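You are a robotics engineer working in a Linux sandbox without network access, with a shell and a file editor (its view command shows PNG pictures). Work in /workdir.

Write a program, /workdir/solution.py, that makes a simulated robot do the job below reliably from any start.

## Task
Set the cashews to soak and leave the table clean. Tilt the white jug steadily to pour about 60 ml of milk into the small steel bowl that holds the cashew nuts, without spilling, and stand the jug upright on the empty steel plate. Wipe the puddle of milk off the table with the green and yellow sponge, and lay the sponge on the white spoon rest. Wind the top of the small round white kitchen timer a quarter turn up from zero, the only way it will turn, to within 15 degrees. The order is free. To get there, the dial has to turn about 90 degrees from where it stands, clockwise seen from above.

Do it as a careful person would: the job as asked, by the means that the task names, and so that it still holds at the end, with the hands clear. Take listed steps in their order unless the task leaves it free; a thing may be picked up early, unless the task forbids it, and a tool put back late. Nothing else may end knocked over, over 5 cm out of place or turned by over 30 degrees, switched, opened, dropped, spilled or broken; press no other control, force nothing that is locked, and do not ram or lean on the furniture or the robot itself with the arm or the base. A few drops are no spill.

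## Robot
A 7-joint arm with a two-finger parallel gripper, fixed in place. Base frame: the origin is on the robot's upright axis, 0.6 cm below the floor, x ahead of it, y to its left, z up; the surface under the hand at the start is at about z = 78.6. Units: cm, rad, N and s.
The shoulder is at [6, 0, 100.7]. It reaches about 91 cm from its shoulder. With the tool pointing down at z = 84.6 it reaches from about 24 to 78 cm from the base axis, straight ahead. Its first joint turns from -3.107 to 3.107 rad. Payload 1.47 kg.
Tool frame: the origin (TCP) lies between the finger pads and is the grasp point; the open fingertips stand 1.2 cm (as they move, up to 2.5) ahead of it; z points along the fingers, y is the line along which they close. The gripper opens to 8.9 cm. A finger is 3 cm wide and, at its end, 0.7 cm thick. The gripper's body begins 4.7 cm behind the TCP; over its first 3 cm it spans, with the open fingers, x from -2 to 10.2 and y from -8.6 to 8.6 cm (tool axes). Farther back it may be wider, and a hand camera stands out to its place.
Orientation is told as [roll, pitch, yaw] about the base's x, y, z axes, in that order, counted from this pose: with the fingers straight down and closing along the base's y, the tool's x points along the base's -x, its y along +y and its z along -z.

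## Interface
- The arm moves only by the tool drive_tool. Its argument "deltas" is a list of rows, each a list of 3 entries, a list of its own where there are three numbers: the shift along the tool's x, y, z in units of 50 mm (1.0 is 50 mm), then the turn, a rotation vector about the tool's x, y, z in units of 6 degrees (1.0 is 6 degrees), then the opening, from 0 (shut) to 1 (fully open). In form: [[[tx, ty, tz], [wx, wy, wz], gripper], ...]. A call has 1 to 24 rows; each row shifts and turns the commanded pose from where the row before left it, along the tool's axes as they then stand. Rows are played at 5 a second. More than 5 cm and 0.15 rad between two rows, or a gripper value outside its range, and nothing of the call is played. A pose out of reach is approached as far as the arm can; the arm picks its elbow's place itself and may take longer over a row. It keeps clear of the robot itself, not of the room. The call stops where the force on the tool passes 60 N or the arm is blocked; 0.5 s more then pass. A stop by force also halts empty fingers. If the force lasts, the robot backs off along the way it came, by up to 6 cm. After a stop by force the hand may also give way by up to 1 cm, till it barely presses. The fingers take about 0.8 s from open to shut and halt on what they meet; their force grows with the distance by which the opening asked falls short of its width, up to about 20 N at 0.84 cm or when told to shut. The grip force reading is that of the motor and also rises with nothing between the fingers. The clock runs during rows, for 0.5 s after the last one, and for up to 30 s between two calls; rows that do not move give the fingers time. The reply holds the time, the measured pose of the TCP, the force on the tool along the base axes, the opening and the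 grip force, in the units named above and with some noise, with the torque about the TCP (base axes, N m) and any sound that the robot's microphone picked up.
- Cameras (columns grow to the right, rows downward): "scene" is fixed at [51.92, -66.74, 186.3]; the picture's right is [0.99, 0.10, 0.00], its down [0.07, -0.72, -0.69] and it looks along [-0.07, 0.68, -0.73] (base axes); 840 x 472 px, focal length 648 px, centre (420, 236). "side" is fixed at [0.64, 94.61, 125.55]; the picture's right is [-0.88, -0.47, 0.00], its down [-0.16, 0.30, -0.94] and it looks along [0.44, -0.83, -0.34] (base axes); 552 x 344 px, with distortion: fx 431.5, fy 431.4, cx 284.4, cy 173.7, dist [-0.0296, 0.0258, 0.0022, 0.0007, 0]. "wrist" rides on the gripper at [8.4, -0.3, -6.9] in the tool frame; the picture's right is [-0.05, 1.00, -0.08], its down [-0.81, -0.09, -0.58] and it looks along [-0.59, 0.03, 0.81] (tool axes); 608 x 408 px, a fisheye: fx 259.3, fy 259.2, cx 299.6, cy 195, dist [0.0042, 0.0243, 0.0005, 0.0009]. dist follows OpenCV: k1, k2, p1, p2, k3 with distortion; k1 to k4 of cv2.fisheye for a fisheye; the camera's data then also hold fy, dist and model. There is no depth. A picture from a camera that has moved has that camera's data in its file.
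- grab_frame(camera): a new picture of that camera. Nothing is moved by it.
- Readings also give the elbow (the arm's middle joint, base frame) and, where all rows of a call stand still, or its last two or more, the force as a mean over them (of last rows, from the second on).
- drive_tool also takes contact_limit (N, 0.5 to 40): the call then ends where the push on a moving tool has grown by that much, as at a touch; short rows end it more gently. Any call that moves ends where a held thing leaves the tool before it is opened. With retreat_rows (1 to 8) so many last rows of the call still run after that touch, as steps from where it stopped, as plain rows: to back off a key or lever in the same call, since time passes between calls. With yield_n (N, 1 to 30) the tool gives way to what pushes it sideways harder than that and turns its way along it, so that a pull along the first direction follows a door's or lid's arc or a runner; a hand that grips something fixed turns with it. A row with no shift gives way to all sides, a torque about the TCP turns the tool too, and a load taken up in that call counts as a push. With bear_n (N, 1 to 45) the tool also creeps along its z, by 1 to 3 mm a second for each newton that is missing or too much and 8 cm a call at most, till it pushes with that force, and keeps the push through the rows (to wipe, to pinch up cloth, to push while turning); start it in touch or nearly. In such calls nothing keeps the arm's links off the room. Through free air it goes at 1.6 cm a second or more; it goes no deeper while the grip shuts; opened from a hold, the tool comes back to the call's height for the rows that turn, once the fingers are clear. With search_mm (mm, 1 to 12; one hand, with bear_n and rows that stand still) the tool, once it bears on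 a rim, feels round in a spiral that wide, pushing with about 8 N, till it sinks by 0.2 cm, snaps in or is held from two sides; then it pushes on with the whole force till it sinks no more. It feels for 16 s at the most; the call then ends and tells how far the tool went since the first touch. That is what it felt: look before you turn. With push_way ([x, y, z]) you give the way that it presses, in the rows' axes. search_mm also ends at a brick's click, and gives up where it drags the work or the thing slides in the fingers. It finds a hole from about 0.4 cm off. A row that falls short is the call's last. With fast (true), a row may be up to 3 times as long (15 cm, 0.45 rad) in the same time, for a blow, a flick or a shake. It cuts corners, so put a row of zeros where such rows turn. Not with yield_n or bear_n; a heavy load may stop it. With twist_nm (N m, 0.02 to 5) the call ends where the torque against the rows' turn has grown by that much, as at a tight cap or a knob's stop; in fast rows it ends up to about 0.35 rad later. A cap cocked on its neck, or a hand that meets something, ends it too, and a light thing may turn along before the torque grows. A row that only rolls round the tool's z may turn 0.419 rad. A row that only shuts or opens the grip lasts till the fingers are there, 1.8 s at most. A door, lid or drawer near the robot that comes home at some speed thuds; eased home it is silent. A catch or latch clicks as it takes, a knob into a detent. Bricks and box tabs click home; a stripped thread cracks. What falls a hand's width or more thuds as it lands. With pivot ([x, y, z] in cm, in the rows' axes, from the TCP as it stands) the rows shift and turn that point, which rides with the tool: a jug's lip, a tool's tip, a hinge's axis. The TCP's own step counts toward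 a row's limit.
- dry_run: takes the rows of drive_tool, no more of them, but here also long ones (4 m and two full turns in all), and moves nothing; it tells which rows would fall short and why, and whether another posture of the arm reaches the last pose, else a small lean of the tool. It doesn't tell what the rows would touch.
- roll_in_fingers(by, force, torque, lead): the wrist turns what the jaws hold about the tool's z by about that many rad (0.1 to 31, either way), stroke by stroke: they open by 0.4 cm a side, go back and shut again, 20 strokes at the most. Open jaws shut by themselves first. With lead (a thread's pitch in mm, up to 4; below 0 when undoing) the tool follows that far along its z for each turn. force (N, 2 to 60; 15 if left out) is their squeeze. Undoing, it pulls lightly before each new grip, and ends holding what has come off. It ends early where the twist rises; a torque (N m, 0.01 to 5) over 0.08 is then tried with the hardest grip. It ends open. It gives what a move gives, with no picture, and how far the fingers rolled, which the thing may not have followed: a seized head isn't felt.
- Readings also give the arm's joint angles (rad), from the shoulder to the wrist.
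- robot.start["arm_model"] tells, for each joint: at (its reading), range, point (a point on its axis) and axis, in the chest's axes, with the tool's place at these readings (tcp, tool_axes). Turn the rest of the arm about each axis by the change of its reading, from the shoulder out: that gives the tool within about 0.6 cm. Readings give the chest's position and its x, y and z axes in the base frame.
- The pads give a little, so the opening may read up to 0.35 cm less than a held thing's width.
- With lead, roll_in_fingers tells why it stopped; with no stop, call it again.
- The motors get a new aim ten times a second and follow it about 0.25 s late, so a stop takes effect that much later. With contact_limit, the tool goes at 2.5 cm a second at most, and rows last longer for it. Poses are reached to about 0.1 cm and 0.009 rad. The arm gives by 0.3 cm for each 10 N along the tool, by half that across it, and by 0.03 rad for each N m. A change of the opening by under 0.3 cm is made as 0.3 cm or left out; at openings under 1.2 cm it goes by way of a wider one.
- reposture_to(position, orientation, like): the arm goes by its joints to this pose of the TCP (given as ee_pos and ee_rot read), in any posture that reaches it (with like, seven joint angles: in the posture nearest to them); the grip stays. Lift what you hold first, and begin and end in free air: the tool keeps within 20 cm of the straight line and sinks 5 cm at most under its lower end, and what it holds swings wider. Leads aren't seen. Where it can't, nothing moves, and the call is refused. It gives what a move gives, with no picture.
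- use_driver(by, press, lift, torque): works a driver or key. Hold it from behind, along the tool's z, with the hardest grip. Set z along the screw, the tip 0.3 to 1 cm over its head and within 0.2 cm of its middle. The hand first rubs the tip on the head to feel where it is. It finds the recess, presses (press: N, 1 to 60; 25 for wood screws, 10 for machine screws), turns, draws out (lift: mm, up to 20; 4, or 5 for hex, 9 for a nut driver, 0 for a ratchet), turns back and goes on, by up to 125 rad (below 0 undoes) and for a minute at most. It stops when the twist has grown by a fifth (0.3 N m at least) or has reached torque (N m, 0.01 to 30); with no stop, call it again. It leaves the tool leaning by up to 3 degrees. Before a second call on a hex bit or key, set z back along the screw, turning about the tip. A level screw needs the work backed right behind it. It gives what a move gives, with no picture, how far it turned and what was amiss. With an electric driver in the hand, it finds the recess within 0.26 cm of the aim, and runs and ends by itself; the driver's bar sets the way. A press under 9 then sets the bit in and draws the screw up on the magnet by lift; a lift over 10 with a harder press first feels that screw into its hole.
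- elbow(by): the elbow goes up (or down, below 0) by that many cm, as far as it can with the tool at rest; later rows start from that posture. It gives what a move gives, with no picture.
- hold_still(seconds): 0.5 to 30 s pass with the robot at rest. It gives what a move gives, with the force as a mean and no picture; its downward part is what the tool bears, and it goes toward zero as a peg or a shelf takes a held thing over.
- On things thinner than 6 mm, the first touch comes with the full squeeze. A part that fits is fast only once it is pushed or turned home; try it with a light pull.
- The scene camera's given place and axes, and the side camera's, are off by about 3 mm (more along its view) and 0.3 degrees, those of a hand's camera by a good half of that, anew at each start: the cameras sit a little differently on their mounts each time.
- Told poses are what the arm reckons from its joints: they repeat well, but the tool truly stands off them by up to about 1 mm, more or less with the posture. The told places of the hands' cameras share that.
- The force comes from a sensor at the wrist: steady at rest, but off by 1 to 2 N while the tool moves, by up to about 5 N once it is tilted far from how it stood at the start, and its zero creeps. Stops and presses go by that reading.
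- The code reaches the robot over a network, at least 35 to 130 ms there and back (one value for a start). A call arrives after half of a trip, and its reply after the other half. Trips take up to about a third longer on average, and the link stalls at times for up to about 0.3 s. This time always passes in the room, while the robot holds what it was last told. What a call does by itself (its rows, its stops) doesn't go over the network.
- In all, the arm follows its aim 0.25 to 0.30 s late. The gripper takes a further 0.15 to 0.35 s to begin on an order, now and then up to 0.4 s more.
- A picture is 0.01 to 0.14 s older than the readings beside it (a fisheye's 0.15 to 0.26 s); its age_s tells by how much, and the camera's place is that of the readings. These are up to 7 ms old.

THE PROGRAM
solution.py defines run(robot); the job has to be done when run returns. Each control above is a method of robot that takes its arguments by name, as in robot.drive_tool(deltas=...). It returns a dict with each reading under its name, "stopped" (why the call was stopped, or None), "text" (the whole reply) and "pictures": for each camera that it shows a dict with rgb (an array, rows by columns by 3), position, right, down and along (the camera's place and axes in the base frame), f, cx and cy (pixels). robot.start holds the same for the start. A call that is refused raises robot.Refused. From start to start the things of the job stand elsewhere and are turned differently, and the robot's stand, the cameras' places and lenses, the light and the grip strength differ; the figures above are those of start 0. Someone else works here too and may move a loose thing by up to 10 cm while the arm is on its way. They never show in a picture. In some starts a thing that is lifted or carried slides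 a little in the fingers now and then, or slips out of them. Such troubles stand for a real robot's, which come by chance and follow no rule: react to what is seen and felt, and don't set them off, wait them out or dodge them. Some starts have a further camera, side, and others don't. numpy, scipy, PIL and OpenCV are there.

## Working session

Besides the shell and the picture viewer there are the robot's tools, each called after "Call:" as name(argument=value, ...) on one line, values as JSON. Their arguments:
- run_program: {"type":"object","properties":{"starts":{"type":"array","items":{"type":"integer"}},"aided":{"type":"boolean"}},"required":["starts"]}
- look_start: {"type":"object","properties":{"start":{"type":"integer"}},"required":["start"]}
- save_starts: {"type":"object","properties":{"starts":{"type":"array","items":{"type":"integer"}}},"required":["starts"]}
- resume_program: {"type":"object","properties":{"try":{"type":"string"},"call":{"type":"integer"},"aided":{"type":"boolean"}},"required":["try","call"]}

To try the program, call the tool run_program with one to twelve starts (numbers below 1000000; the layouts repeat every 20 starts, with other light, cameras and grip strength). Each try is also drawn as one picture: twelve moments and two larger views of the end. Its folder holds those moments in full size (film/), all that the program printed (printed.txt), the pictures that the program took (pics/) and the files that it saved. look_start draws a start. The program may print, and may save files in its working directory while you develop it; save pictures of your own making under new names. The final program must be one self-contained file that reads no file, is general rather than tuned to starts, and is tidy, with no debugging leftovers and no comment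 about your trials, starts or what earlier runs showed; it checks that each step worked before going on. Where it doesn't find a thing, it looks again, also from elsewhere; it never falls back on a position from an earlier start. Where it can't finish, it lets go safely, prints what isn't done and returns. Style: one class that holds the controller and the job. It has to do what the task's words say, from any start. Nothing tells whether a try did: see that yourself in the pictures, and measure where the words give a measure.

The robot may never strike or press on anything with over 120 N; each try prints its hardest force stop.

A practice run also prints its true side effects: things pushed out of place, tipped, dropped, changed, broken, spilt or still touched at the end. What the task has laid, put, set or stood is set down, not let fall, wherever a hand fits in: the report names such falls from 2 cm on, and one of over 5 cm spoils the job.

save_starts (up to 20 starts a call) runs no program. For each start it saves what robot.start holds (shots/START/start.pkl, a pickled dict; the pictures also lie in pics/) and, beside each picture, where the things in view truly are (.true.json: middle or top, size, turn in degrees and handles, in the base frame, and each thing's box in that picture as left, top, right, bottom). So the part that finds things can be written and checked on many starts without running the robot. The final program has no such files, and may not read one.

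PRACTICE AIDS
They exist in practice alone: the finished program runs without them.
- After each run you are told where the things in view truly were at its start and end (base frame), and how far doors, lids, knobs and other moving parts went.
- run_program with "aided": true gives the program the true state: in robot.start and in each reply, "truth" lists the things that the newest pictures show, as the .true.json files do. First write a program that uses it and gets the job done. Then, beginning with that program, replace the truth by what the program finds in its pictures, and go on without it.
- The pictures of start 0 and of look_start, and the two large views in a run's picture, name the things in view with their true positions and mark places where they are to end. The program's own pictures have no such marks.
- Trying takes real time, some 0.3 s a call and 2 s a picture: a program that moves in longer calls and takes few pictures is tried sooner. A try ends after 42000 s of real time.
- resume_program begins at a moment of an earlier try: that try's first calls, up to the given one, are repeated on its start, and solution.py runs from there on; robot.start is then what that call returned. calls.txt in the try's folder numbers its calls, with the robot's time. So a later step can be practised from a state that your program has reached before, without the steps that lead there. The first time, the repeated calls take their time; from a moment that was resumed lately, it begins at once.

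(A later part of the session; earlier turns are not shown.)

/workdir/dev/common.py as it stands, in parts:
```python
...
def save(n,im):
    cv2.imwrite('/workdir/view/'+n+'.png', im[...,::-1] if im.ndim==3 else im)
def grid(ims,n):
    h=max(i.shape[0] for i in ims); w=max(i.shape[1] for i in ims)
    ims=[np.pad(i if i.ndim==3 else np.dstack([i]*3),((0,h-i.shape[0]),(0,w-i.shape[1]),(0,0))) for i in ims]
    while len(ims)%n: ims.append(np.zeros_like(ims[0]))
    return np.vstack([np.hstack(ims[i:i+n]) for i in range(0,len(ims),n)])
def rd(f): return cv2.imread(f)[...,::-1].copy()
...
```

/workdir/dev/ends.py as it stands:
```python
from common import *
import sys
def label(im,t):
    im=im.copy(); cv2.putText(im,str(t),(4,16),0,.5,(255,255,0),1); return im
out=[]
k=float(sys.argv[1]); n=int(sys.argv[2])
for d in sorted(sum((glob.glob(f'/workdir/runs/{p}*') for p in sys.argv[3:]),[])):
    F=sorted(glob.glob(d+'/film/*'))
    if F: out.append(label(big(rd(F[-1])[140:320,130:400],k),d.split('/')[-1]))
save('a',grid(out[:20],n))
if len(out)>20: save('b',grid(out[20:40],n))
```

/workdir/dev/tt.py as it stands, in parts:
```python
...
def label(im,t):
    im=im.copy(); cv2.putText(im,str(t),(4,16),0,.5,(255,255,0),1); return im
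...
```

Call:
run_program(starts=[101,102,103,104,105,106,107,108,109,110,111,112], aided=false)

```text
start 101: the program ran to its end; ended at 458 s after 286 calls; force stops 0; side effects: cashew was pushed out of place; cashew was pushed out of place; cashew was pushed out of place; cashew was pushed out of place; cashew was pushed out of place; picture: runs/036_start101/film.png
truly, at the start (base frame, cm): milk jug middle [63.4, 5.2, 83.9], turned -74.0 degrees; cashew bowl middle [53.3, 13.0, 81.0], turned -38.0 degrees; steel serving plate middle [70.1, 27.2, 80.1], turned -47.0 degrees; sponge middle [22.4, 28.9, 80.6]; spoon rest middle [54.0, 37.2, 80.3], turned -146.0 degrees; dial middle [36.2, 38.6, 83.7], turned to 0.0 degrees (shut 0.0, open 355.0); cashew middle [52.1, 11.4, 79.7], turned -106.0 degrees; cashew middle [52.5, 13.3, 79.9], turned 166.0 degrees; cashew middle [51.6, 14.3, 79.7], turned 163.0 degrees; cashew middle [53.7, 12.8, 79.7], turned -11.0 degrees; cashew middle [55.1, 11.8, 79.7], turned -20.0 degrees; cashew middle [54.5, 14.6, 79.7], turned 74.0 degrees; kitchen timer middle [36.2, 38.6, 80.7], turned -105.0 degrees
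truly, at the end (base frame, cm): milk jug middle [69.4, 26.0, 84.3], turned -75.0 degrees; cashew bowl middle [53.2, 13.1, 81.0], turned -38.0 degrees; steel serving plate middle [70.1, 27.2, 80.1], turned -47.0 degrees; sponge middle [52.8, 35.6, 82.1]; spoon rest middle [54.3, 36.9, 80.4], turned -146.0 degrees; dial middle [36.6, 38.9, 83.7], turned to 90.1 degrees (shut 0.0, open 355.0); kitchen timer middle [36.6, 38.9, 80.7], turned -108.0 degrees; plantain slice middle [45.1, 46.9, 80.3]; plantain slice middle [45.1, 49.9, 80.7]; plantain slice middle [43.0, 52.0, 79.9]; plantain slice middle [44.0, 54.0, 81.0]; plantain slice middle [48.7, 48.5, 79.9]; yellow bowl middle [47.6, 52.4, 81.5], turned -49.0 degrees; plantain slice middle [47.7, 52.2, 79.9]; plantain slice middle [52.3, 48.6, 80.2]; plantain slice middle [52.2, 51.7, 80.9]
truly, parts that move: dial turns from 0 (shut) to 355 (open) degrees: 0 at the start, 0 to 91.4 on the way, 90.1 at the end; power key slides from 0 (shut) to 1 (open) mm: -0 at the start, -0 to -0 on the way, -0 at the end; menu key slides from 0 (shut) to 1 (open) mm: -0 at the start, -0 to -0 on the way, -0 at the end; up key slides from 0 (shut) to 1 (open) mm: -0 at the start, -0 to -0 on the way, -0 at the end; down key slides from 0 (shut) to 1 (open) mm: -0 at the start, -0 to -0 on the way, -0 at the end
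soak_cashews: the jug has slipped out
soak_cashews: only 2 ml have been poured
poured 53 ml
wound the timer to 91 degrees
all done

start 102: the program ran to its end; ended at 266 s after 183 calls; force stops 0; side effects: none; picture: runs/036_start102/film.png
truly, at the start (base frame, cm): milk jug middle [51.5, -9.7, 83.5], turned -89.0 degrees; cashew bowl middle [53.9, 12.6, 80.5], turned 88.0 degrees; steel serving plate middle [66.9, 23.1, 79.7], turned -53.0 degrees; sponge middle [16.3, 33.0, 80.1]; spoon rest middle [57.8, 38.3, 79.9], turned -141.0 degrees; dial middle [23.9, 43.8, 83.3], turned to 0.0 degrees (shut 0.0, open 355.0); cashew middle [53.8, 10.5, 79.3], turned -72.0 degrees; cashew middle [51.8, 12.7, 79.3], turned -160.0 degrees; cashew middle [54.1, 11.8, 79.4], turned -69.0 degrees
truly, at the end (base frame, cm): milk jug middle [67.1, 22.4, 83.9], turned -77.0 degrees; cashew bowl middle [53.9, 12.6, 80.5], turned 88.0 degrees; steel serving plate middle [66.9, 23.1, 79.7], turned -53.0 degrees; sponge middle [56.3, 37.4, 81.6]; spoon rest middle [57.8, 38.3, 79.9], turned -141.0 degrees; dial middle [24.4, 44.0, 83.3], turned to 91.8 degrees (shut 0.0, open 355.0); kitchen timer middle [24.4, 44.0, 80.2], turned 16.0 degrees; power key middle [22.2, 64.1, 84.4], slid to -0.0 (shut 0.0, open 0.1); menu key middle [20.5, 66.0, 84.4], slid to -0.0 (shut 0.0, open 0.1); plantain slice middle [41.0, 50.6, 79.4]; plantain slice middle [43.1, 48.5, 80.2]; plantain slice middle [42.0, 52.6, 80.6]; plantain slice middle [43.1, 45.5, 79.8]; up key middle [19.0, 67.8, 84.4], slid to -0.0 (shut 0.0, open 0.1); plantain slice middle [42.3, 55.6, 79.7]; yellow bowl middle [45.6, 51.0, 81.1], turned -49.0 degrees
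truly, parts that move: dial turns from 0 (shut) to 355 (open) degrees: 0 at the start, 0 to 92.9 on the way, 91.8 at the end; power key slides from 0 (shut) to 1 (open) mm: -0 at the start, -0 to -0 on the way, -0 at the end; menu key slides from 0 (shut) to 1 (open) mm: -0 at the start, -0 to -0 on the way, -0 at the end; up key slides from 0 (shut) to 1 (open) mm: -0 at the start, -0 to -0 on the way, -0 at the end; down key slides from 0 (shut) to 1 (open) mm: -0 at the start, -0 to -0 on the way, -0 at the end
poured 65 ml
wound the timer to 92 degrees
all done

start 103: the program ran to its end; ended at 281 s after 191 calls; force stops 0; side effects: none; picture: runs/036_start103/film.png
truly, at the start (base frame, cm): milk jug middle [55.6, -0.6, 83.9], turned -47.0 degrees; cashew bowl middle [41.1, 10.6, 80.9], turned 36.0 degrees; steel serving plate middle [63.1, 27.0, 80.1], turned -28.0 degrees; sponge middle [19.8, 24.7, 80.5]; spoon rest middle [51.8, 40.9, 80.3], turned -133.0 degrees; dial middle [4.7, 54.5, 83.7], turned to 0.0 degrees (shut 0.0, open 355.0); cashew middle [40.6, 9.9, 79.8], turned -121.0 degrees; cashew middle [39.9, 12.2, 79.7], turned 148.0 degrees; cashew middle [39.4, 9.3, 79.7], turned -124.0 degrees; cashew middle [41.5, 10.9, 79.7], turned 63.0 degrees; cashew middle [42.8, 12.0, 79.7], turned 54.0 degrees; cashew middle [42.3, 9.0, 79.7], turned -33.0 degrees
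truly, at the end (base frame, cm): milk jug middle [63.4, 26.2, 84.3], turned -71.0 degrees; cashew bowl middle [41.1, 10.6, 80.9], turned 36.0 degrees; steel serving plate middle [63.1, 27.0, 80.1], turned -28.0 degrees; sponge middle [50.3, 39.7, 82.0]; spoon rest middle [51.8, 40.9, 80.3], turned -133.0 degrees; dial middle [4.6, 54.6, 83.7], turned to 93.9 degrees (shut 0.0, open 355.0); power key middle [13.9, 63.4, 84.8], slid to -0.0 (shut 0.0, open 0.1); menu key middle [12.1, 65.2, 84.8], slid to -0.0 (shut 0.0, open 0.1); kitchen timer middle [4.6, 54.6, 80.6], turned 123.0 degrees; up key middle [10.3, 66.8, 84.8], slid to -0.0 (shut 0.0, open 0.1); down key middle [2.0, 74.6, 84.8], slid to -0.0 (shut 0.0, open 0.1); timer key middle [0.3, 76.2, 84.8], slid to -0.0 (shut 0.0, open 0.1); lock key middle [-1.5, 77.9, 84.8], slid to -0.0 (shut 0.0, open 0.1); induction cooker middle [16.5, 82.4, 81.9], turned -43.0 degrees; red kadai pan middle [19.1, 85.5, 89.5], turned -43.0 degrees; plantain slice middle [34.8, 54.0, 81.0]
truly, parts that move: dial turns from 0 (shut) to 355 (open) degrees: 0 at the start, 0 to 95.1 on the way, 93.9 at the end; power key slides from 0 (shut) to 1 (open) mm: -0 at the start, -0 to -0 on the way, -0 at the end; menu key slides from 0 (shut) to 1 (open) mm: -0 at the start, -0 to -0 on the way, -0 at the end; up key slides from 0 (shut) to 1 (open) mm: -0 at the start, -0 to -0 on the way, -0 at the end; down key slides from 0 (shut) to 1 (open) mm: -0 at the start, -0 to -0 on the way, -0 at the end; timer key slides from 0 (shut) to 1 (open) mm: -0 at the start, -0 to -0 on the way, -0 at the end; lock key slides from 0 (shut) to 1 (open) mm: -0 at the start, -0 to -0 on the way, -0 at the end
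poured 67 ml
wound the timer to 93 degrees
all done

start 104: the program ran to its end; ended at 287 s after 183 calls; force stops 0; side effects: none; picture: runs/036_start104/film.png
truly, at the start (base frame, cm): milk jug middle [61.3, -4.7, 83.1], turned 142.0 degrees; cashew bowl middle [52.6, 5.7, 80.1], turned -56.0 degrees; steel serving plate middle [73.4, 16.4, 79.3], turned -63.0 degrees; sponge middle [25.7, 19.6, 79.7]; spoon rest middle [62.4, 30.0, 79.5], turned -136.0 degrees; dial middle [17.7, 51.9, 82.9], turned to 0.0 degrees (shut 0.0, open 355.0); cashew middle [50.9, 4.6, 78.9], turned -125.0 degrees; cashew middle [51.8, 6.2, 79.0], turned 147.0 degrees; cashew middle [51.3, 7.5, 78.9], turned 144.0 degrees; cashew middle [52.9, 5.4, 78.9], turned -29.0 degrees; cashew middle [53.9, 4.0, 78.9], turned -39.0 degrees; cashew middle [54.2, 6.9, 78.9], turned 56.0 degrees; plantain slice middle [47.9, 38.2, 79.4]
truly, at the end (base frame, cm): milk jug middle [73.0, 15.6, 83.5], turned -83.0 degrees; cashew bowl middle [52.6, 5.7, 80.1], turned -56.0 degrees; steel serving plate middle [73.4, 16.4, 79.3], turned -63.0 degrees; sponge middle [60.9, 28.9, 81.2]; spoon rest middle [62.3, 30.0, 79.5], turned -136.0 degrees; dial middle [17.8, 52.1, 82.9], turned to 93.9 degrees (shut 0.0, open 355.0); menu key middle [25.6, 59.0, 84.0], slid to -0.0 (shut 0.0, open 0.1); power key middle [27.3, 57.1, 84.0], slid to -0.0 (shut 0.0, open 0.1); up key middle [24.1, 60.9, 84.0], slid to -0.0 (shut 0.0, open 0.1); kitchen timer middle [17.8, 52.1, 79.8], turned 9.0 degrees; down key middle [16.7, 69.6, 84.0], slid to -0.0 (shut 0.0, open 0.1); timer key middle [15.3, 71.4, 84.0], slid to -0.0 (shut 0.0, open 0.1); lock key middle [13.7, 73.3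, 84.0], slid to -0.0 (shut 0.0, open 0.1); induction cooker middle [32.1, 75.6, 81.1], turned -50.0 degrees; red kadai pan middle [35.0, 78.4, 88.7], turned -50.0 degrees; plantain slice middle [46.9, 45.3, 80.2]
truly, parts that move: dial turns from 0 (shut) to 355 (open) degrees: 0 at the start, 0 to 95 on the way, 93.9 at the end; power key slides from 0 (shut) to 1 (open) mm: -0 at the start, -0 to -0 on the way, -0 at the end; menu key slides from 0 (shut) to 1 (open) mm: -0 at the start, -0 to -0 on the way, -0 at the end; up key slides from 0 (shut) to 1 (open) mm: -0 at the start, -0 to -0 on the way, -0 at the end; down key slides from 0 (shut) to 1 (open) mm: -0 at the start, -0 to -0 on the way, -0 at the end; timer key slides from 0 (shut) to 1 (open) mm: -0 at the start, -0 to -0 on the way, -0 at the end; lock key slides from 0 (shut) to 1 (open) mm: -0 at the start, -0 to -0 on the way, -0 at the end
poured 66 ml
wound the timer to 94 degrees
all done

start 105: the program ran to its end; ended at 284 s after 179 calls; force stops 0; side effects: none; picture: runs/036_start105/film.png
truly, at the start (base frame, cm): milk jug middle [57.0, -3.9, 82.8], turned 151.0 degrees; cashew bowl middle [45.0, 7.7, 79.9], turned -62.0 degrees; steel serving plate middle [64.8, 24.1, 79.0], turned -40.0 degrees; sponge middle [14.1, 32.3, 79.5]; spoon rest middle [54.5, 39.4, 79.3], turned -134.0 degrees; dial middle [1.3, 43.7, 82.6], turned to 0.0 degrees (shut 0.0, open 355.0); power key middle [15.7, 59.9, 83.8], slid to -0.0 (shut 0.0, open 0.1); menu key middle [13.7, 61.6, 83.8], slid to -0.0 (shut 0.0, open 0.1); plantain slice middle [36.7, 50.8, 79.9]; plantain slice middle [38.2, 46.9, 79.6]; plantain slice middle [35.9, 48.7, 78.8]; plantain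 slice middle [38.6, 43.9, 79.2]; up key middle [12.0, 63.2, 83.8], slid to -0.0 (shut 0.0, open 0.1); kitchen timer middle [1.3, 43.7, 79.6], turned 124.0 degrees; yellow bowl middle [40.5, 49.7, 80.4], turned -42.0 degrees; plantain slice middle [36.6, 53.9, 79.0]
truly, at the end (base frame, cm): milk jug middle [65.0, 23.3, 83.2], turned -75.0 degrees; cashew bowl middle [45.0, 7.7, 79.9], turned -62.0 degrees; steel serving plate middle [64.8, 24.1, 79.0], turned -40.0 degrees; sponge middle [53.1, 38.3, 81.0]; spoon rest middle [54.5, 39.4, 79.3], turned -134.0 degrees; dial middle [1.3, 44.5, 82.6], turned to 93.1 degrees (shut 0.0, open 355.0); kitchen timer middle [1.3, 44.5, 79.6], turned 121.0 degrees; power key middle [15.7, 59.9, 83.8], slid to -0.0 (shut 0.0, open 0.1); menu key middle [13.7, 61.6, 83.8], slid to -0.0 (shut 0.0, open 0.1); up key middle [12.0, 63.2, 83.8], slid to -0.0 (shut 0.0, open 0.1); down key middle [3.5, 70.9, 83.8], slid to -0.0 (shut 0.0, open 0.1); timer key middle [1.8, 72.4, 83.8], slid to -0.0 (shut 0.0, open 0.1); lock key middle [0.0, 74.1, 83.8], slid to -0.0 (shut 0.0, open 0.1); plantain slice middle [35.9, 48.7, 78.8]; plantain slice middle [36.7, 50.8, 79.9]; plantain slice middle [36.6, 53.9, 79.0]
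truly, parts that move: dial turns from 0 (shut) to 355 (open) degrees: 0 at the start, 0 to 94.4 on the way, 93.1 at the end; power key slides from 0 (shut) to 1 (open) mm: -0 at the start, -0 to -0 on the way, -0 at the end; menu key slides from 0 (shut) to 1 (open) mm: -0 at the start, -0 to -0 on the way, -0 at the end; up key slides from 0 (shut) to 1 (open) mm: -0 at the start, -0 to -0 on the way, -0 at the end; down key slides from 0 (shut) to 1 (open) mm: -0 at the start, -0 to -0 on the way, -0 at the end; timer key slides from 0 (shut) to 1 (open) mm: -0 at the start, -0 to -0 on the way, -0 at the end; lock key slides from 0 (shut) to 1 (open) mm: -0 at the start, -0 to -0 on the way, -0 at the end
poured 65 ml
wound the timer to 93 degrees
all done

start 106: the program ran to its end; ended at 353 s after 253 calls; force stops 0; side effects: none; picture: runs/036_start106/film.png
truly, at the start (base frame, cm): milk jug middle [63.1, 11.0, 82.1], turned 2.0 degrees; cashew bowl middle [43.9, 7.3, 79.1], turned 50.0 degrees; steel serving plate middle [70.0, 28.8, 78.3], turned -34.0 degrees; sponge middle [28.6, 47.3, 78.7]; spoon rest middle [58.8, 43.1, 78.5], turned -137.0 degrees; dial middle [17.4, 52.1, 81.9], turned to 0.0 degrees (shut 0.0, open 355.0); cashew middle [42.6, 5.6, 77.9], turned -110.0 degrees; cashew middle [43.7, 6.5, 78.0], turned -106.0 degrees; cashew middle [42.4, 8.5, 77.9], turned 162.0 degrees; cashew middle [45.5, 6.0, 77.9], turned -19.0 degrees; cashew middle [44.2, 7.7, 77.9], turned 77.0 degrees; cashew middle [45.3, 9.0, 77.9], turned 68.0 degrees
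truly, at the end (base frame, cm): milk jug middle [69.4, 27.7, 82.5], turned -73.0 degrees; cashew bowl middle [43.9, 7.3, 79.1], turned 50.0 degrees; steel serving plate middle [70.0, 28.8, 78.3], turned -34.0 degrees; sponge middle [57.3, 42.1, 80.2]; spoon rest middle [58.8, 43.1, 78.5], turned -137.0 degrees; dial middle [18.9, 54.0, 81.9], turned to 90.2 degrees (shut 0.0, open 355.0); kitchen timer middle [18.9, 54.0, 78.8], turned -108.0 degrees; power key middle [21.3, 66.6, 83.0], slid to -0.0 (shut 0.0, open 0.1); menu key middle [19.4, 68.5, 83.0], slid to -0.0 (shut 0.0, open 0.1); up key middle [17.7, 70.1, 83.0], slid to -0.0 (shut 0.0, open 0.1); down key middle [9.6, 78.2, 83.0], slid to -0.0 (shut 0.0, open 0.1); plantain slice middle [41.9, 56.6, 79.2]; plantain slice middle [41.0, 54.6, 78.0]; plantain slice middle [43.2, 52.6, 78.8]; plantain slice middle [41.9, 59.7, 78.3]; timer key middle [8.0, 79.8, 83.0], slid to -0.0 (shut 0.0, open 0.1)
truly, parts that move: dial turns from 0 (shut) to 355 (open) degrees: 0 at the start, 0 to 91.3 on the way, 90.2 at the end; power key slides from 0 (shut) to 1 (open) mm: -0 at the start, -0 to -0 on the way, -0 at the end; menu key slides from 0 (shut) to 1 (open) mm: -0 at the start, -0 to -0 on the way, -0 at the end; up key slides from 0 (shut) to 1 (open) mm: -0 at the start, -0 to -0 on the way, -0 at the end; down key slides from 0 (shut) to 1 (open) mm: -0 at the start, -0 to -0 on the way, -0 at the end; timer key slides from 0 (shut) to 1 (open) mm: -0 at the start, -0 to -0 on the way, -0 at the end
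soak_cashews: the jug has slid in the fingers
soak_cashews: the jug has slid in the fingers
poured 61 ml
wound the timer to 92 degrees
all done

start 107: the program ran to its end; ended at 277 s after 183 calls; force stops 0; side effects: none; picture: runs/036_start107/film.png
truly, at the start (base frame, cm): milk jug middle [59.1, 6.7, 82.1], turned 15.0 degrees; cashew bowl middle [53.2, 19.8, 79.1], turned -30.0 degrees; steel serving plate middle [68.4, 36.2, 78.3], turned -46.0 degrees; sponge middle [16.4, 36.7, 78.7]; spoon rest middle [55.4, 47.7, 78.5], turned -129.0 degrees; dial middle [3.4, 51.7, 81.9], turned to 0.0 degrees (shut 0.0, open 355.0); cashew middle [51.3, 20.8, 77.9], turned 170.0 degrees; cashew middle [52.4, 19.9, 78.0], turned 174.0 degrees; cashew middle [52.2, 18.0, 77.9], turned -99.0 degrees; cashew middle [54.2, 21.5, 77.9], turned 82.0 degrees; cashew middle [53.7, 19.6, 77.9], turned -3.0 degrees; cashew middle [55.2, 18.8, 77.9], turned -12.0 degrees; plantain slice middle [39.1, 52.3, 78.4]
truly, at the end (base frame, cm): milk jug middle [66.1, 34.0, 82.5], turned -67.0 degrees; cashew bowl middle [53.2, 19.8, 79.1], turned -30.0 degrees; steel serving plate middle [68.4, 36.2, 78.3], turned -46.0 degrees; sponge middle [54.8, 45.9, 80.3]; spoon rest middle [55.7, 47.4, 78.5], turned -129.0 degrees; dial middle [3.5, 51.9, 81.9], turned to 93.5 degrees (shut 0.0, open 355.0); kitchen timer middle [3.5, 51.9, 78.8], turned 37.0 degrees; power key middle [15.4, 67.1, 83.0], slid to -0.0 (shut 0.0, open 0.1); menu key middle [13.4, 68.7, 83.0], slid to -0.0 (shut 0.0, open 0.1); up key middle [11.5, 70.2, 83.0], slid to -0.0 (shut 0.0, open 0.1); plantain slice middle [36.2, 57.0, 78.0]; plantain slice middle [36.9, 59.2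, 79.2]; plantain slice middle [36.6, 62.2, 78.3]; plantain slice middle [38.6, 55.3, 78.8]; induction cooker middle [16.7, 86.2, 80.1], turned -39.0 degrees; plantain slice middle [39.1, 52.3, 78.4]
truly, parts that move: dial turns from 0 (shut) to 355 (open) degrees: 0 at the start, 0 to 94.7 on the way, 93.5 at the end; power key slides from 0 (shut) to 1 (open) mm: -0 at the start, -0 to -0 on the way, -0 at the end; menu key slides from 0 (shut) to 1 (open) mm: -0 at the start, -0 to -0 on the way, -0 at the end; up key slides from 0 (shut) to 1 (open) mm: -0 at the start, -0 to -0 on the way, -0 at the end; down key slides from 0 (shut) to 1 (open) mm: -0 at the start, -0 to -0 on the way, -0 at the end; timer key slides from 0 (shut) to 1 (open) mm: -0 at the start, -0 to -0 on the way, -0 at the end; lock key slides from 0 (shut) to 1 (open) mm: -0 at the start, -0 to -0 on the way, -0 at the end
poured 64 ml
wound the timer to 93 degrees
all done

start 108: the program ran to its end; ended at 250 s after 167 calls; force stops 0; side effects: none; picture: runs/036_start108/film.png
truly, at the start (base frame, cm): milk jug middle [34.4, -23.8, 82.4], turned -74.0 degrees; cashew bowl middle [45.9, -21.7, 79.5], turned -89.0 degrees; steel serving plate middle [67.0, -23.5, 78.6], turned -73.0 degrees; sponge middle [32.8, 4.4, 79.0]; spoon rest middle [65.7, -5.5, 78.8], turned -163.0 degrees; dial middle [40.4, 36.6, 82.2], turned to 0.0 degrees (shut 0.0, open 355.0); power key middle [52.1, 36.0, 83.3], slid to -0.0 (shut 0.0, open 0.1); menu key middle [51.9, 38.6, 83.3], slid to -0.0 (shut 0.0, open 0.1); up key middle [51.6, 41.0, 83.3], slid to -0.0 (shut 0.0, open 0.1); kitchen timer middle [40.4, 36.6, 79.1], turned 171.0 degrees; plantain slice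 middle [61.7, 15.3, 79.5]; plantain slice middle [59.7, 14.2, 78.3]; plantain slice middle [60.2, 11.3, 79.2]; plantain slice middle [63.7, 17.6, 78.6]; plantain slice middle [58.5, 8.8, 78.8]; yellow bowl middle [63.7, 11.9, 80.0], turned -84.0 degrees
truly, at the end (base frame, cm): milk jug middle [66.6, -24.3, 82.8], turned -118.0 degrees; cashew bowl middle [45.9, -21.7, 79.5], turned -89.0 degrees; steel serving plate middle [67.0, -23.5, 78.6], turned -73.0 degrees; sponge middle [63.9, -5.7, 80.6]; spoon rest middle [65.7, -5.4, 78.8], turned -163.0 degrees; dial middle [40.4, 36.8, 82.2], turned to 90.0 degrees (shut 0.0, open 355.0); menu key middle [51.9, 38.6, 83.3], slid to -0.0 (shut 0.0, open 0.1); power key middle [52.1, 36.0, 83.3], slid to -0.0 (shut 0.0, open 0.1); up key middle [51.6, 41.0, 83.3], slid to -0.0 (shut 0.0, open 0.1); kitchen timer middle [40.4, 36.8, 79.1], turned 169.0 degrees; down key middle [50.5, 52.4, 83.3], slid to -0.0 (shut 0.0, open 0.1); timer key middle [50.2, 54.7, 83.3], slid to -0.0 (shut 0.0, open 0.1); lock key middle [50.0, 57.1, 83.3], slid to -0.0 (shut 0.0, open 0.1); induction cooker middle [66.5, 48.7, 80.4], turned -84.0 degrees; red kadai pan middle [70.5, 49.3, 88.0], turned -84.0 degrees; plantain slice middle [61.7, 15.3, 79.5]
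truly, parts that move: dial turns from 0 (shut) to 355 (open) degrees: 0 at the start, 0 to 91.3 on the way, 90 at the end; power key slides from 0 (shut) to 1 (open) mm: -0 at the start, -0 to -0 on the way, -0 at the end; menu key slides from 0 (shut) to 1 (open) mm: -0 at the start, -0 to -0 on the way, -0 at the end; up key slides from 0 (shut) to 1 (open) mm: -0 at the start, -0 to -0 on the way, -0 at the end; down key slides from 0 (shut) to 1 (open) mm: -0 at the start, -0 to -0 on the way, -0 at the end; timer key slides from 0 (shut) to 1 (open) mm: -0 at the start, -0 to -0 on the way, -0 at the end; lock key slides from 0 (shut) to 1 (open) mm: -0 at the start, -0 to -0 on the way, -0 at the end
poured 59 ml
wound the timer to 91 degrees
all done

start 109: the program ran to its end; ended at 269 s after 179 calls; force stops 0; side effects: none; picture: runs/036_start109/film.png
truly, at the start (base frame, cm): milk jug middle [38.1, -36.9, 82.4], turned 162.0 degrees; cashew bowl middle [45.6, -21.8, 79.5], turned 91.0 degrees; steel serving plate middle [67.1, -22.6, 78.6], turned -84.0 degrees; sponge middle [37.9, 3.1, 79.1]; spoon rest middle [66.4, -5.8, 78.9], turned -176.0 degrees; dial middle [38.0, 30.1, 82.2], turned to 0.0 degrees (shut 0.0, open 355.0); cashew middle [43.6, -21.9, 78.2], turned -157.0 degrees; cashew middle [45.7, -23.9, 78.2], turned -69.0 degrees; cashew middle [46.0, -22.6, 78.4], turned -65.0 degrees; cashew middle [45.6, -21.3, 78.2], turned 118.0 degrees; cashew middle [45.5, -19.6, 78.2], turned 109.0 degrees; cashew middle [47.7, -21.7, 78.2], turned 22.0 degrees
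truly, at the end (base frame, cm): milk jug middle [66.7, -23.2, 82.8], turned -118.0 degrees; cashew bowl middle [45.6, -21.8, 79.5], turned 91.0 degrees; steel serving plate middle [67.1, -22.6, 78.6], turned -84.0 degrees; sponge middle [64.6, -5.6, 80.6]; spoon rest middle [66.4, -5.8, 78.9], turned -176.0 degrees; dial middle [38.0, 30.1, 82.2], turned to 88.5 degrees (shut 0.0, open 355.0); kitchen timer middle [38.0, 30.1, 79.2], turned 84.0 degrees; power key middle [51.9, 36.3, 83.4], slid to -0.0 (shut 0.0, open 0.1); menu key middle [51.7, 38.9, 83.4], slid to -0.0 (shut 0.0, open 0.1); up key middle [51.5, 41.3, 83.4], slid to -0.0 (shut 0.0, open 0.1); down key middle [50.5, 52.7, 83.4], slid to -0.0 (shut 0.0, open 0.1); timer key middle [50.3, 55.0, 83.4], slid to -0.0 (shut 0.0, open 0.1); lock key middle [50.1, 57.5, 83.4], slid to -0.0 (shut 0.0, open 0.1); plantain slice middle [59.2, 14.4, 78.4]; plantain slice middle [61.2, 15.4, 79.5]; plantain slice middle [59.6, 11.5, 79.2]
truly, parts that move: dial turns from 0 (shut) to 355 (open) degrees: 0 at the start, 0 to 89.4 on the way, 88.5 at the end; power key slides from 0 (shut) to 1 (open) mm: -0 at the start, -0 to -0 on the way, -0 at the end; down key slides from 0 (shut) to 1 (open) mm: -0 at the start, -0 to -0 on the way, -0 at the end; timer key slides from 0 (shut) to 1 (open) mm: -0 at the start, -0 to -0 on the way, -0 at the end; up key slides from 0 (shut) to 1 (open) mm: -0 at the start, -0 to -0 on the way, -0 at the end; lock key slides from 0 (shut) to 1 (open) mm: -0 at the start, -0 to -0 on the way, -0 at the end; menu key slides from 0 (shut) to 1 (open) mm: -0 at the start, -0 to -0 on the way, -0 at the end
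poured 63 ml
wound the timer to 89 degrees
all done

start 110: the program ran to its end; ended at 260 s after 176 calls; force stops 0; side effects: none; picture: runs/036_start110/film.png
truly, at the start (base frame, cm): milk jug middle [60.5, -8.9, 83.4], turned -129.0 degrees; cashew bowl middle [48.8, 1.2, 80.5], turned -109.0 degrees; steel serving plate middle [75.7, 18.4, 79.6], turned -36.0 degrees; sponge middle [28.5, 24.4, 80.1]; spoon rest middle [66.9, 33.4, 79.9], turned -148.0 degrees; dial middle [15.6, 41.6, 83.2], turned to 0.0 degrees (shut 0.0, open 355.0); cashew middle [46.9, 1.9, 79.2], turned -178.0 degrees; cashew middle [48.8, 2.1, 79.4], turned 95.0 degrees; cashew middle [49.5, 3.2, 79.2], turned 91.0 degrees; cashew middle [48.7, 0.7, 79.2], turned -82.0 degrees; cashew middle [48.2, -0.9, 79.2], turned -91.0 degrees; cashew middle [50.8, 0.6, 79.2], turned 3.0 degrees
truly, at the end (base frame, cm): milk jug middle [72.4, 16.9, 83.8], turned -82.0 degrees; cashew bowl middle [48.8, 1.2, 80.5], turned -109.0 degrees; steel serving plate middle [75.7, 18.4, 79.6], turned -36.0 degrees; sponge middle [65.8, 31.8, 81.6]; spoon rest middle [67.1, 33.1, 79.9], turned -148.0 degrees; dial middle [15.5, 42.7, 83.2], turned to 90.5 degrees (shut 0.0, open 355.0); kitchen timer middle [15.5, 42.7, 80.2], turned -23.0 degrees; power key middle [30.7, 59.5, 84.4], slid to -0.0 (shut 0.0, open 0.1); menu key middle [29.0, 61.5, 84.4], slid to -0.0 (shut 0.0, open 0.1); plantain slice middle [49.3, 45.9, 79.4]; plantain slice middle [50.3, 47.9, 80.5]; plantain slice middle [51.3, 43.8, 80.2]; plantain slice middle [51.3, 40.7, 79.8]; plantain slice middle [50.6, 50.9, 79.6]; yellow bowl middle [53.9, 46.2, 81.0], turned -50.0 degrees
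truly, parts that move: dial turns from 0 (shut) to 355 (open) degrees: 0 at the start, 0 to 91.6 on the way, 90.5 at the end; power key slides from 0 (shut) to 1 (open) mm: -0 at the start, -0 to -0 on the way, -0 at the end; menu key slides from 0 (shut) to 1 (open) mm: -0 at the start, -0 to -0 on the way, -0 at the end; up key slides from 0 (shut) to 1 (open) mm: -0 at the start, -0 to -0 on the way, -0 at the end; down key slides from 0 (shut) to 1 (open) mm: -0 at the start, -0 to -0 on the way, -0 at the end; timer key slides from 0 (shut) to 1 (open) mm: -0 at the start, -0 to -0 on the way, -0 at the end; lock key slides from 0 (shut) to 1 (open) mm: -0 at the start, -0 to -0 on the way, -0 at the end
poured 65 ml
wound the timer to 91 degrees
all done

start 111: the program ran to its end; ended at 264 s after 181 calls; force stops 0; side effects: none; picture: runs/036_start111/film.png
truly, at the start (base frame, cm): milk jug middle [32.4, -41.7, 82.7], turned 39.0 degrees; cashew bowl middle [41.0, -26.9, 79.7], turned 180.0 degrees; steel serving plate middle [63.5, -28.1, 78.9], turned -83.0 degrees; sponge middle [48.5, 12.5, 79.3]; spoon rest middle [63.3, -10.6, 79.1], turned 166.0 degrees; dial middle [38.4, 33.1, 82.5], turned to 0.0 degrees (shut 0.0, open 355.0); cashew middle [41.0, -24.9, 78.5], turned 111.0 degrees; cashew middle [41.8, -26.6, 78.6], turned 24.0 degrees; cashew middle [38.8, -27.1, 78.5], turned -162.0 degrees; cashew middle [40.5, -27.0, 78.5], turned -153.0 degrees; cashew middle [43.1, -26.9, 78.5], turned 20.0 degrees; cashew middle [41.0, -29.0, 78.5], turned -68.0 degrees; plantain slice middle [58.3, 4.6, 79.0]
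truly, at the end (base frame, cm): milk jug middle [63.1, -28.7, 83.1], turned -123.0 degrees; cashew bowl middle [41.0, -26.9, 79.7], turned -180.0 degrees; steel serving plate middle [63.5, -28.1, 78.9], turned -83.0 degrees; sponge middle [61.4, -10.9, 80.9]; spoon rest middle [63.2, -11.0, 79.1], turned 166.0 degrees; dial middle [38.6, 33.2, 82.5], turned to 92.0 degrees (shut 0.0, open 355.0); kitchen timer middle [38.6, 33.2, 79.4], turned -112.0 degrees; power key middle [55.4, 32.4, 83.6], slid to -0.0 (shut 0.0, open 0.1); menu key middle [55.5, 35.0, 83.6], slid to -0.0 (shut 0.0, open 0.1); up key middle [55.6, 37.4, 83.6], slid to -0.0 (shut 0.0, open 0.1); down key middle [55.9, 48.8, 83.6], slid to -0.0 (shut 0.0, open 0.1); timer key middle [55.9, 51.1, 83.6], slid to -0.0 (shut 0.0, open 0.1); lock key middle [56.0, 53.6, 83.6], slid to -0.0 (shut 0.0, open 0.1); plantain slice middle [60.2, 9.8, 78.6]; plantain slice middle [62.3, 10.6, 79.8]; induction cooker middle [71.3, 43.1, 80.7], turned -92.0 degrees
truly, parts that move: dial turns from 0 (shut) to 355 (open) degrees: 0 at the start, 0 to 93.2 on the way, 92 at the end; up key slides from 0 (shut) to 1 (open) mm: -0 at the start, -0 to -0 on the way, -0 at the end; menu key slides from 0 (shut) to 1 (open) mm: -0 at the start, -0 to -0 on the way, -0 at the end; power key slides from 0 (shut) to 1 (open) mm: -0 at the start, -0 to -0 on the way, -0 at the end; down key slides from 0 (shut) to 1 (open) mm: -0 at the start, -0 to -0 on the way, -0 at the end; timer key slides from 0 (shut) to 1 (open) mm: -0 at the start, -0 to -0 on the way, -0 at the end; lock key slides from 0 (shut) to 1 (open) mm: -0 at the start, -0 to -0 on the way, -0 at the end
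poured 57 ml
wound the timer to 93 degrees
all done

start 112: the program ran to its end; ended at 272 s after 181 calls; force stops 0; side effects: none; picture: runs/036_start112/film.png
truly, at the start (base frame, cm): milk jug middle [46.6, -6.6, 82.9], turned -75.0 degrees; cashew bowl middle [56.1, 3.5, 80.0], turned -60.0 degrees; steel serving plate middle [69.1, 14.6, 79.1], turned -62.0 degrees; sponge middle [30.7, 27.4, 79.5]; spoon rest middle [61.4, 31.0, 79.3], turned -147.0 degrees; dial middle [20.0, 44.6, 82.7], turned to 0.0 degrees (shut 0.0, open 355.0); power key middle [24.9, 56.8, 83.8], slid to -0.0 (shut 0.0, open 0.1); menu key middle [23.3, 58.8, 83.8], slid to -0.0 (shut 0.0, open 0.1); kitchen timer middle [20.0, 44.6, 79.6], turned 97.0 degrees; up key middle [21.7, 60.6, 83.8], slid to -0.0 (shut 0.0, open 0.1); plantain slice middle [44.5, 45.0, 80.0]; plantain slice middle [43.5, 43.0, 78.8]; plantain slice middle [45.5, 40.8, 79.7]; plantain slice middle [44.8, 48.0, 79.1]; plantain slice middle [45.5, 37.8, 79.3]; yellow bowl middle [48.1, 43.3, 80.5], turned -50.0 degrees
truly, at the end (base frame, cm): milk jug middle [69.4, 13.9, 83.3], turned -84.0 degrees; cashew bowl middle [56.1, 3.5, 80.0], turned -60.0 degrees; steel serving plate middle [69.1, 14.6, 79.1], turned -62.0 degrees; sponge middle [60.2, 29.4, 81.1]; spoon rest middle [61.6, 30.6, 79.3], turned -147.0 degrees; dial middle [20.6, 45.8, 82.7], turned to 87.5 degrees (shut 0.0, open 355.0); power key middle [24.9, 56.8, 83.8], slid to -0.0 (shut 0.0, open 0.1); kitchen timer middle [20.6, 45.8, 79.6], turned 89.0 degrees; menu key middle [23.3, 58.8, 83.8], slid to -0.0 (shut 0.0, open 0.1); up key middle [21.7, 60.6, 83.8], slid to -0.0 (shut 0.0, open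 0.1); down key middle [14.4, 69.4, 83.8], slid to -0.0 (shut 0.0, open 0.1); timer key middle [12.9, 71.1, 83.8], slid to -0.0 (shut 0.0, open 0.1); plantain slice middle [44.5, 45.0, 80.0]; plantain slice middle [43.5, 43.0, 78.8]; plantain slice middle [44.8, 48.0, 79.1]; plantain slice middle [45.5, 40.8, 79.7]
truly, parts that move: dial turns from 0 (shut) to 355 (open) degrees: 0 at the start, 0 to 88.8 on the way, 87.5 at the end; power key slides from 0 (shut) to 1 (open) mm: -0 at the start, -0 to -0 on the way, -0 at the end; menu key slides from 0 (shut) to 1 (open) mm: -0 at the start, -0 to -0 on the way, -0 at the end; up key slides from 0 (shut) to 1 (open) mm: -0 at the start, -0 to -0 on the way, -0 at the end; down key slides from 0 (shut) to 1 (open) mm: -0 at the start, -0 to -0 on the way, -0 at the end; timer key slides from 0 (shut) to 1 (open) mm: -0 at the start, -0 to -0 on the way, -0 at the end; lock key slides from 0 (shut) to 1 (open) mm: -0 at the start, -0 to -0 on the way, -0 at the end
poured 65 ml
wound the timer to 88 degrees
all done
```

```bash
cd /workdir/dev; cd ../runs/036_start101; ls; ls film; ls pics | grep png | tr '\n' ' ' | cut -c1-1500; echo; sed -n 30,85p calls.txt | cut -c1-170
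```

```text
calls.txt
film
film.png
pics
printed.txt
solution.py
00_0s.png
01_52s.png
02_68s.png
03_92s.png
04_108s.png
05_135s.png
06_162s.png
07_221s.png
08_263s.png
09_316s.png
10_371s.png
11_458s.png
000_scene.png 000_side.png 000_wrist.png 003_wrist.png 007_wrist.png 010_wrist.png 014_wrist.png 017_wrist.png 021_wrist.png 026_wrist.png 029_wrist.png 034_wrist.png 039_scene.png 046_wrist.png 054_wrist.png 061_wrist.png 063_scene.png 068_wrist.png 072_wrist.png 082_wrist.png 087_wrist.png 090_wrist.png 095_wrist.png 104_wrist.png 110_wrist.png 112_wrist.png 118_wrist.png 125_wrist.png 128_wrist.png 133_wrist.png 136_wrist.png 141_wrist.png 144_wrist.png 150_wrist.png 154_wrist.png 157_wrist.png 162_wrist.png 171_wrist.png 177_wrist.png 184_wrist.png 186_scene.png 190_wrist.png 199_wrist.png 204_wrist.png 207_wrist.png 212_wrist.png 219_wrist.png 222_wrist.png 226_wrist.png 229_wrist.png 234_wrist.png 239_wrist.png 243_wrist.png 245_scene.png 251_wrist.png 253_wrist.png 264_wrist.png 268_wrist.png 272_wrist.png 278_wrist.png 282_wrist.png 285_wrist.png 288_wrist.png 292_wrist.png 295_wrist.png 304_wrist.png 308_wrist.png 317_wrist.png 

30 65.3 s drive_tool
31 66.3 s drive_tool
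32 67.5 s hold_still
33 67.6 s grab_frame
34 68.7 s drive_tool
35 70.4 s drive_tool
36 72.3 s drive_tool
37 73.9 s drive_tool
38 75.1 s hold_still
39 75.2 s grab_frame
40 77.2 s drive_tool
41 80.3 s drive_tool
42 83.5 s drive_tool
43 84.3 s drive_tool
44 85.5 s hold_still
45 85.6 s grab_frame
46 86.8 s drive_tool
47 89.5 s drive_tool
48 92.2 s drive_tool
49 93.2 s drive_tool
50 94.4 s hold_still
51 94.5 s grab_frame
52 96.0 s hold_still
53 96.1 s grab_frame
54 96.6 s dry_run
55 100.3 s drive_tool
56 101.5 s hold_still
57 101.7 s grab_frame
58 107.5 s drive_tool
59 108.7 s hold_still
60 108.8 s grab_frame
61 112.6 s drive_tool
62 113.9 s drive_tool
63 116.5 s drive_tool
64 118.6 s drive_tool
65 120.4 s drive_tool
66 122.9 s reposture_to
67 124.0 s hold_still
68 124.2 s grab_frame
69 126.1 s reposture_to
70 127.2 s drive_tool
71 128.3 s hold_still
72 128.5 s grab_frame
73 129.8 s drive_tool
74 130.9 s hold_still
75 131.1 s grab_frame
76 132.0 s drive_tool
77 135.5 s drive_tool
78 136.6 s hold_still
79 136.7 s grab_frame
80 140.3 s drive_tool
81 141.4 s drive_tool
82 142.3 s drive_tool
83 144.2 s drive_tool
84 145.9 s drive_tool
85 147.6 s drive_tool
```

View /workdir/runs/036_start101/film.png

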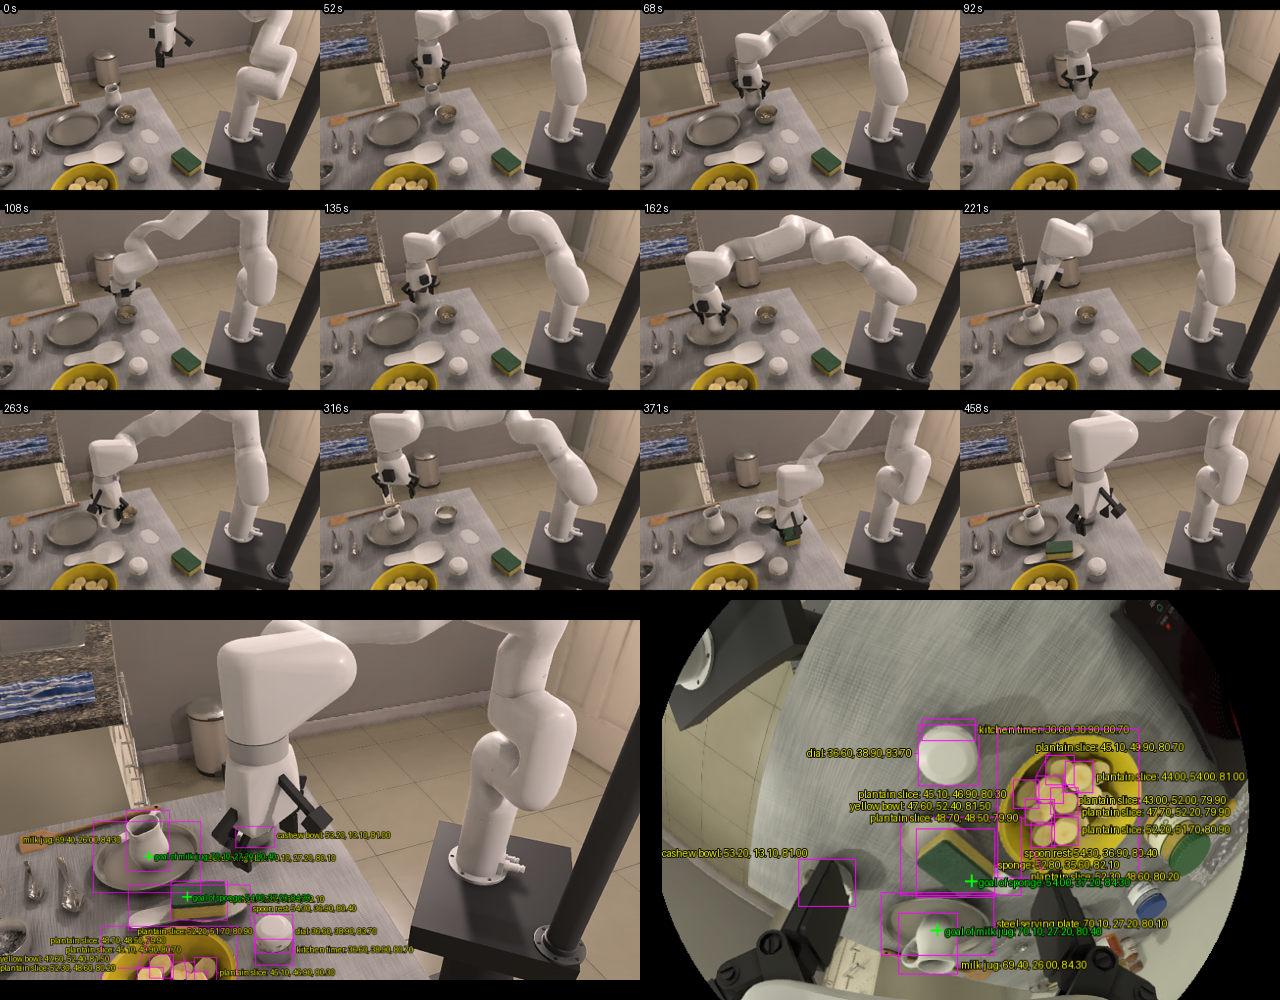

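```bash
cd /workdir/dev; ls -la --time-style=full-iso ../runs/036_start1*/printed.txt | awk '{print $6,$7,$9}'; cat ../runs/036_start101/pics/068_wrist.json | head -c 900; python - <<'E'
from tt import *
d='/workdir/runs/036_start101/pics/'
ims=[label(rd(d+f'{k:03d}_wrist.png'),k) for k in (46,54,61,68,72,82)]
save('a',grid(ims,3))
E
```

```text
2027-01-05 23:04:28.479570957 ../runs/036_start101/printed.txt
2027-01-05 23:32:02.918314368 ../runs/036_start102/printed.txt
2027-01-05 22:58:07.902425697 ../runs/036_start103/printed.txt
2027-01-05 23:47:41.278353946 ../runs/036_start104/printed.txt
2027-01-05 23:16:53.531062449 ../runs/036_start105/printed.txt
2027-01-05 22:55:21.422221512 ../runs/036_start106/printed.txt
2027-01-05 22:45:50.938197450 ../runs/036_start107/printed.txt
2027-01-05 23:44:46.064055217 ../runs/036_start108/printed.txt
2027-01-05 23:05:34.510682076 ../runs/036_start109/printed.txt
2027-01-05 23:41:46.130338966 ../runs/036_start110/printed.txt
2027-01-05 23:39:59.662334476 ../runs/036_start111/printed.txt
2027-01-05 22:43:51.034192393 ../runs/036_start112/printed.txt
{"position": [59.34, 4.12, 99.54], "right": [-0.7922, -0.6103, 0.0024], "down": [-0.61, 0.7918, -0.0281], "along": [0.0153, -0.0237, -0.9996], "f": 270.3, "cx": 292.5, "cy": 209.4, "fy": 270.1, "dist": [-0.0166, 0.0159, 0.0031, -0.0001], "model": "fisheye", "age_s": 0.175}
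```

View /workdir/view/a.png

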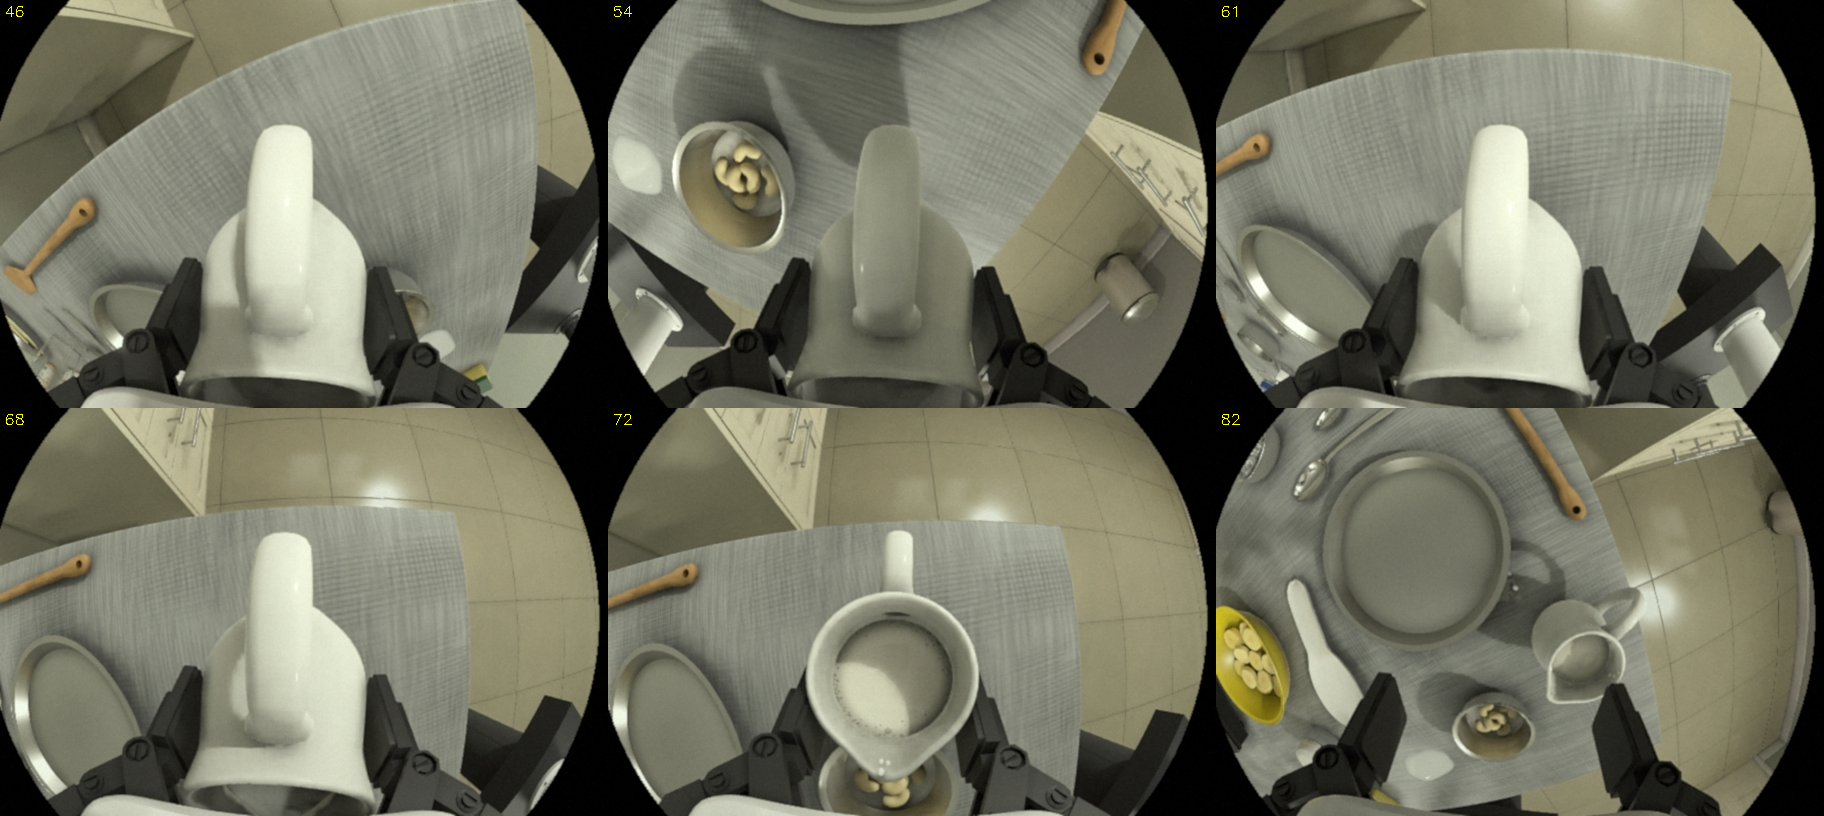

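```bash
cd /workdir/dev; cp ../solution.py old/v8/solution.py; cat > ../solution.py <<'E'
import numpy as np
def show(tag,r):
    T={t['name']:t for t in ((r['truth']['things'] if isinstance(r['truth'],dict) else r['truth']) if r.get('truth') else [])}
    j=T.get('milk jug',{})
    print(tag,r['clock'],r['ee_pos'],r['opening'],r['grip_force'],r['contact_force'],r['torque'],j.get('centre'),j.get('tilt'),r.get('stopped'),r.get('sound'))
def run(robot):
    show('start',robot.start)
    g=5/8.9
    for i in range(9):
        show('tilt',robot.drive_tool(deltas=[[[0,0,0],[0,1/3,0],g]],pivot=[-3.9,0,-4]))
E
python ends.py 1.6 4 036
```

```text
(no output)
```

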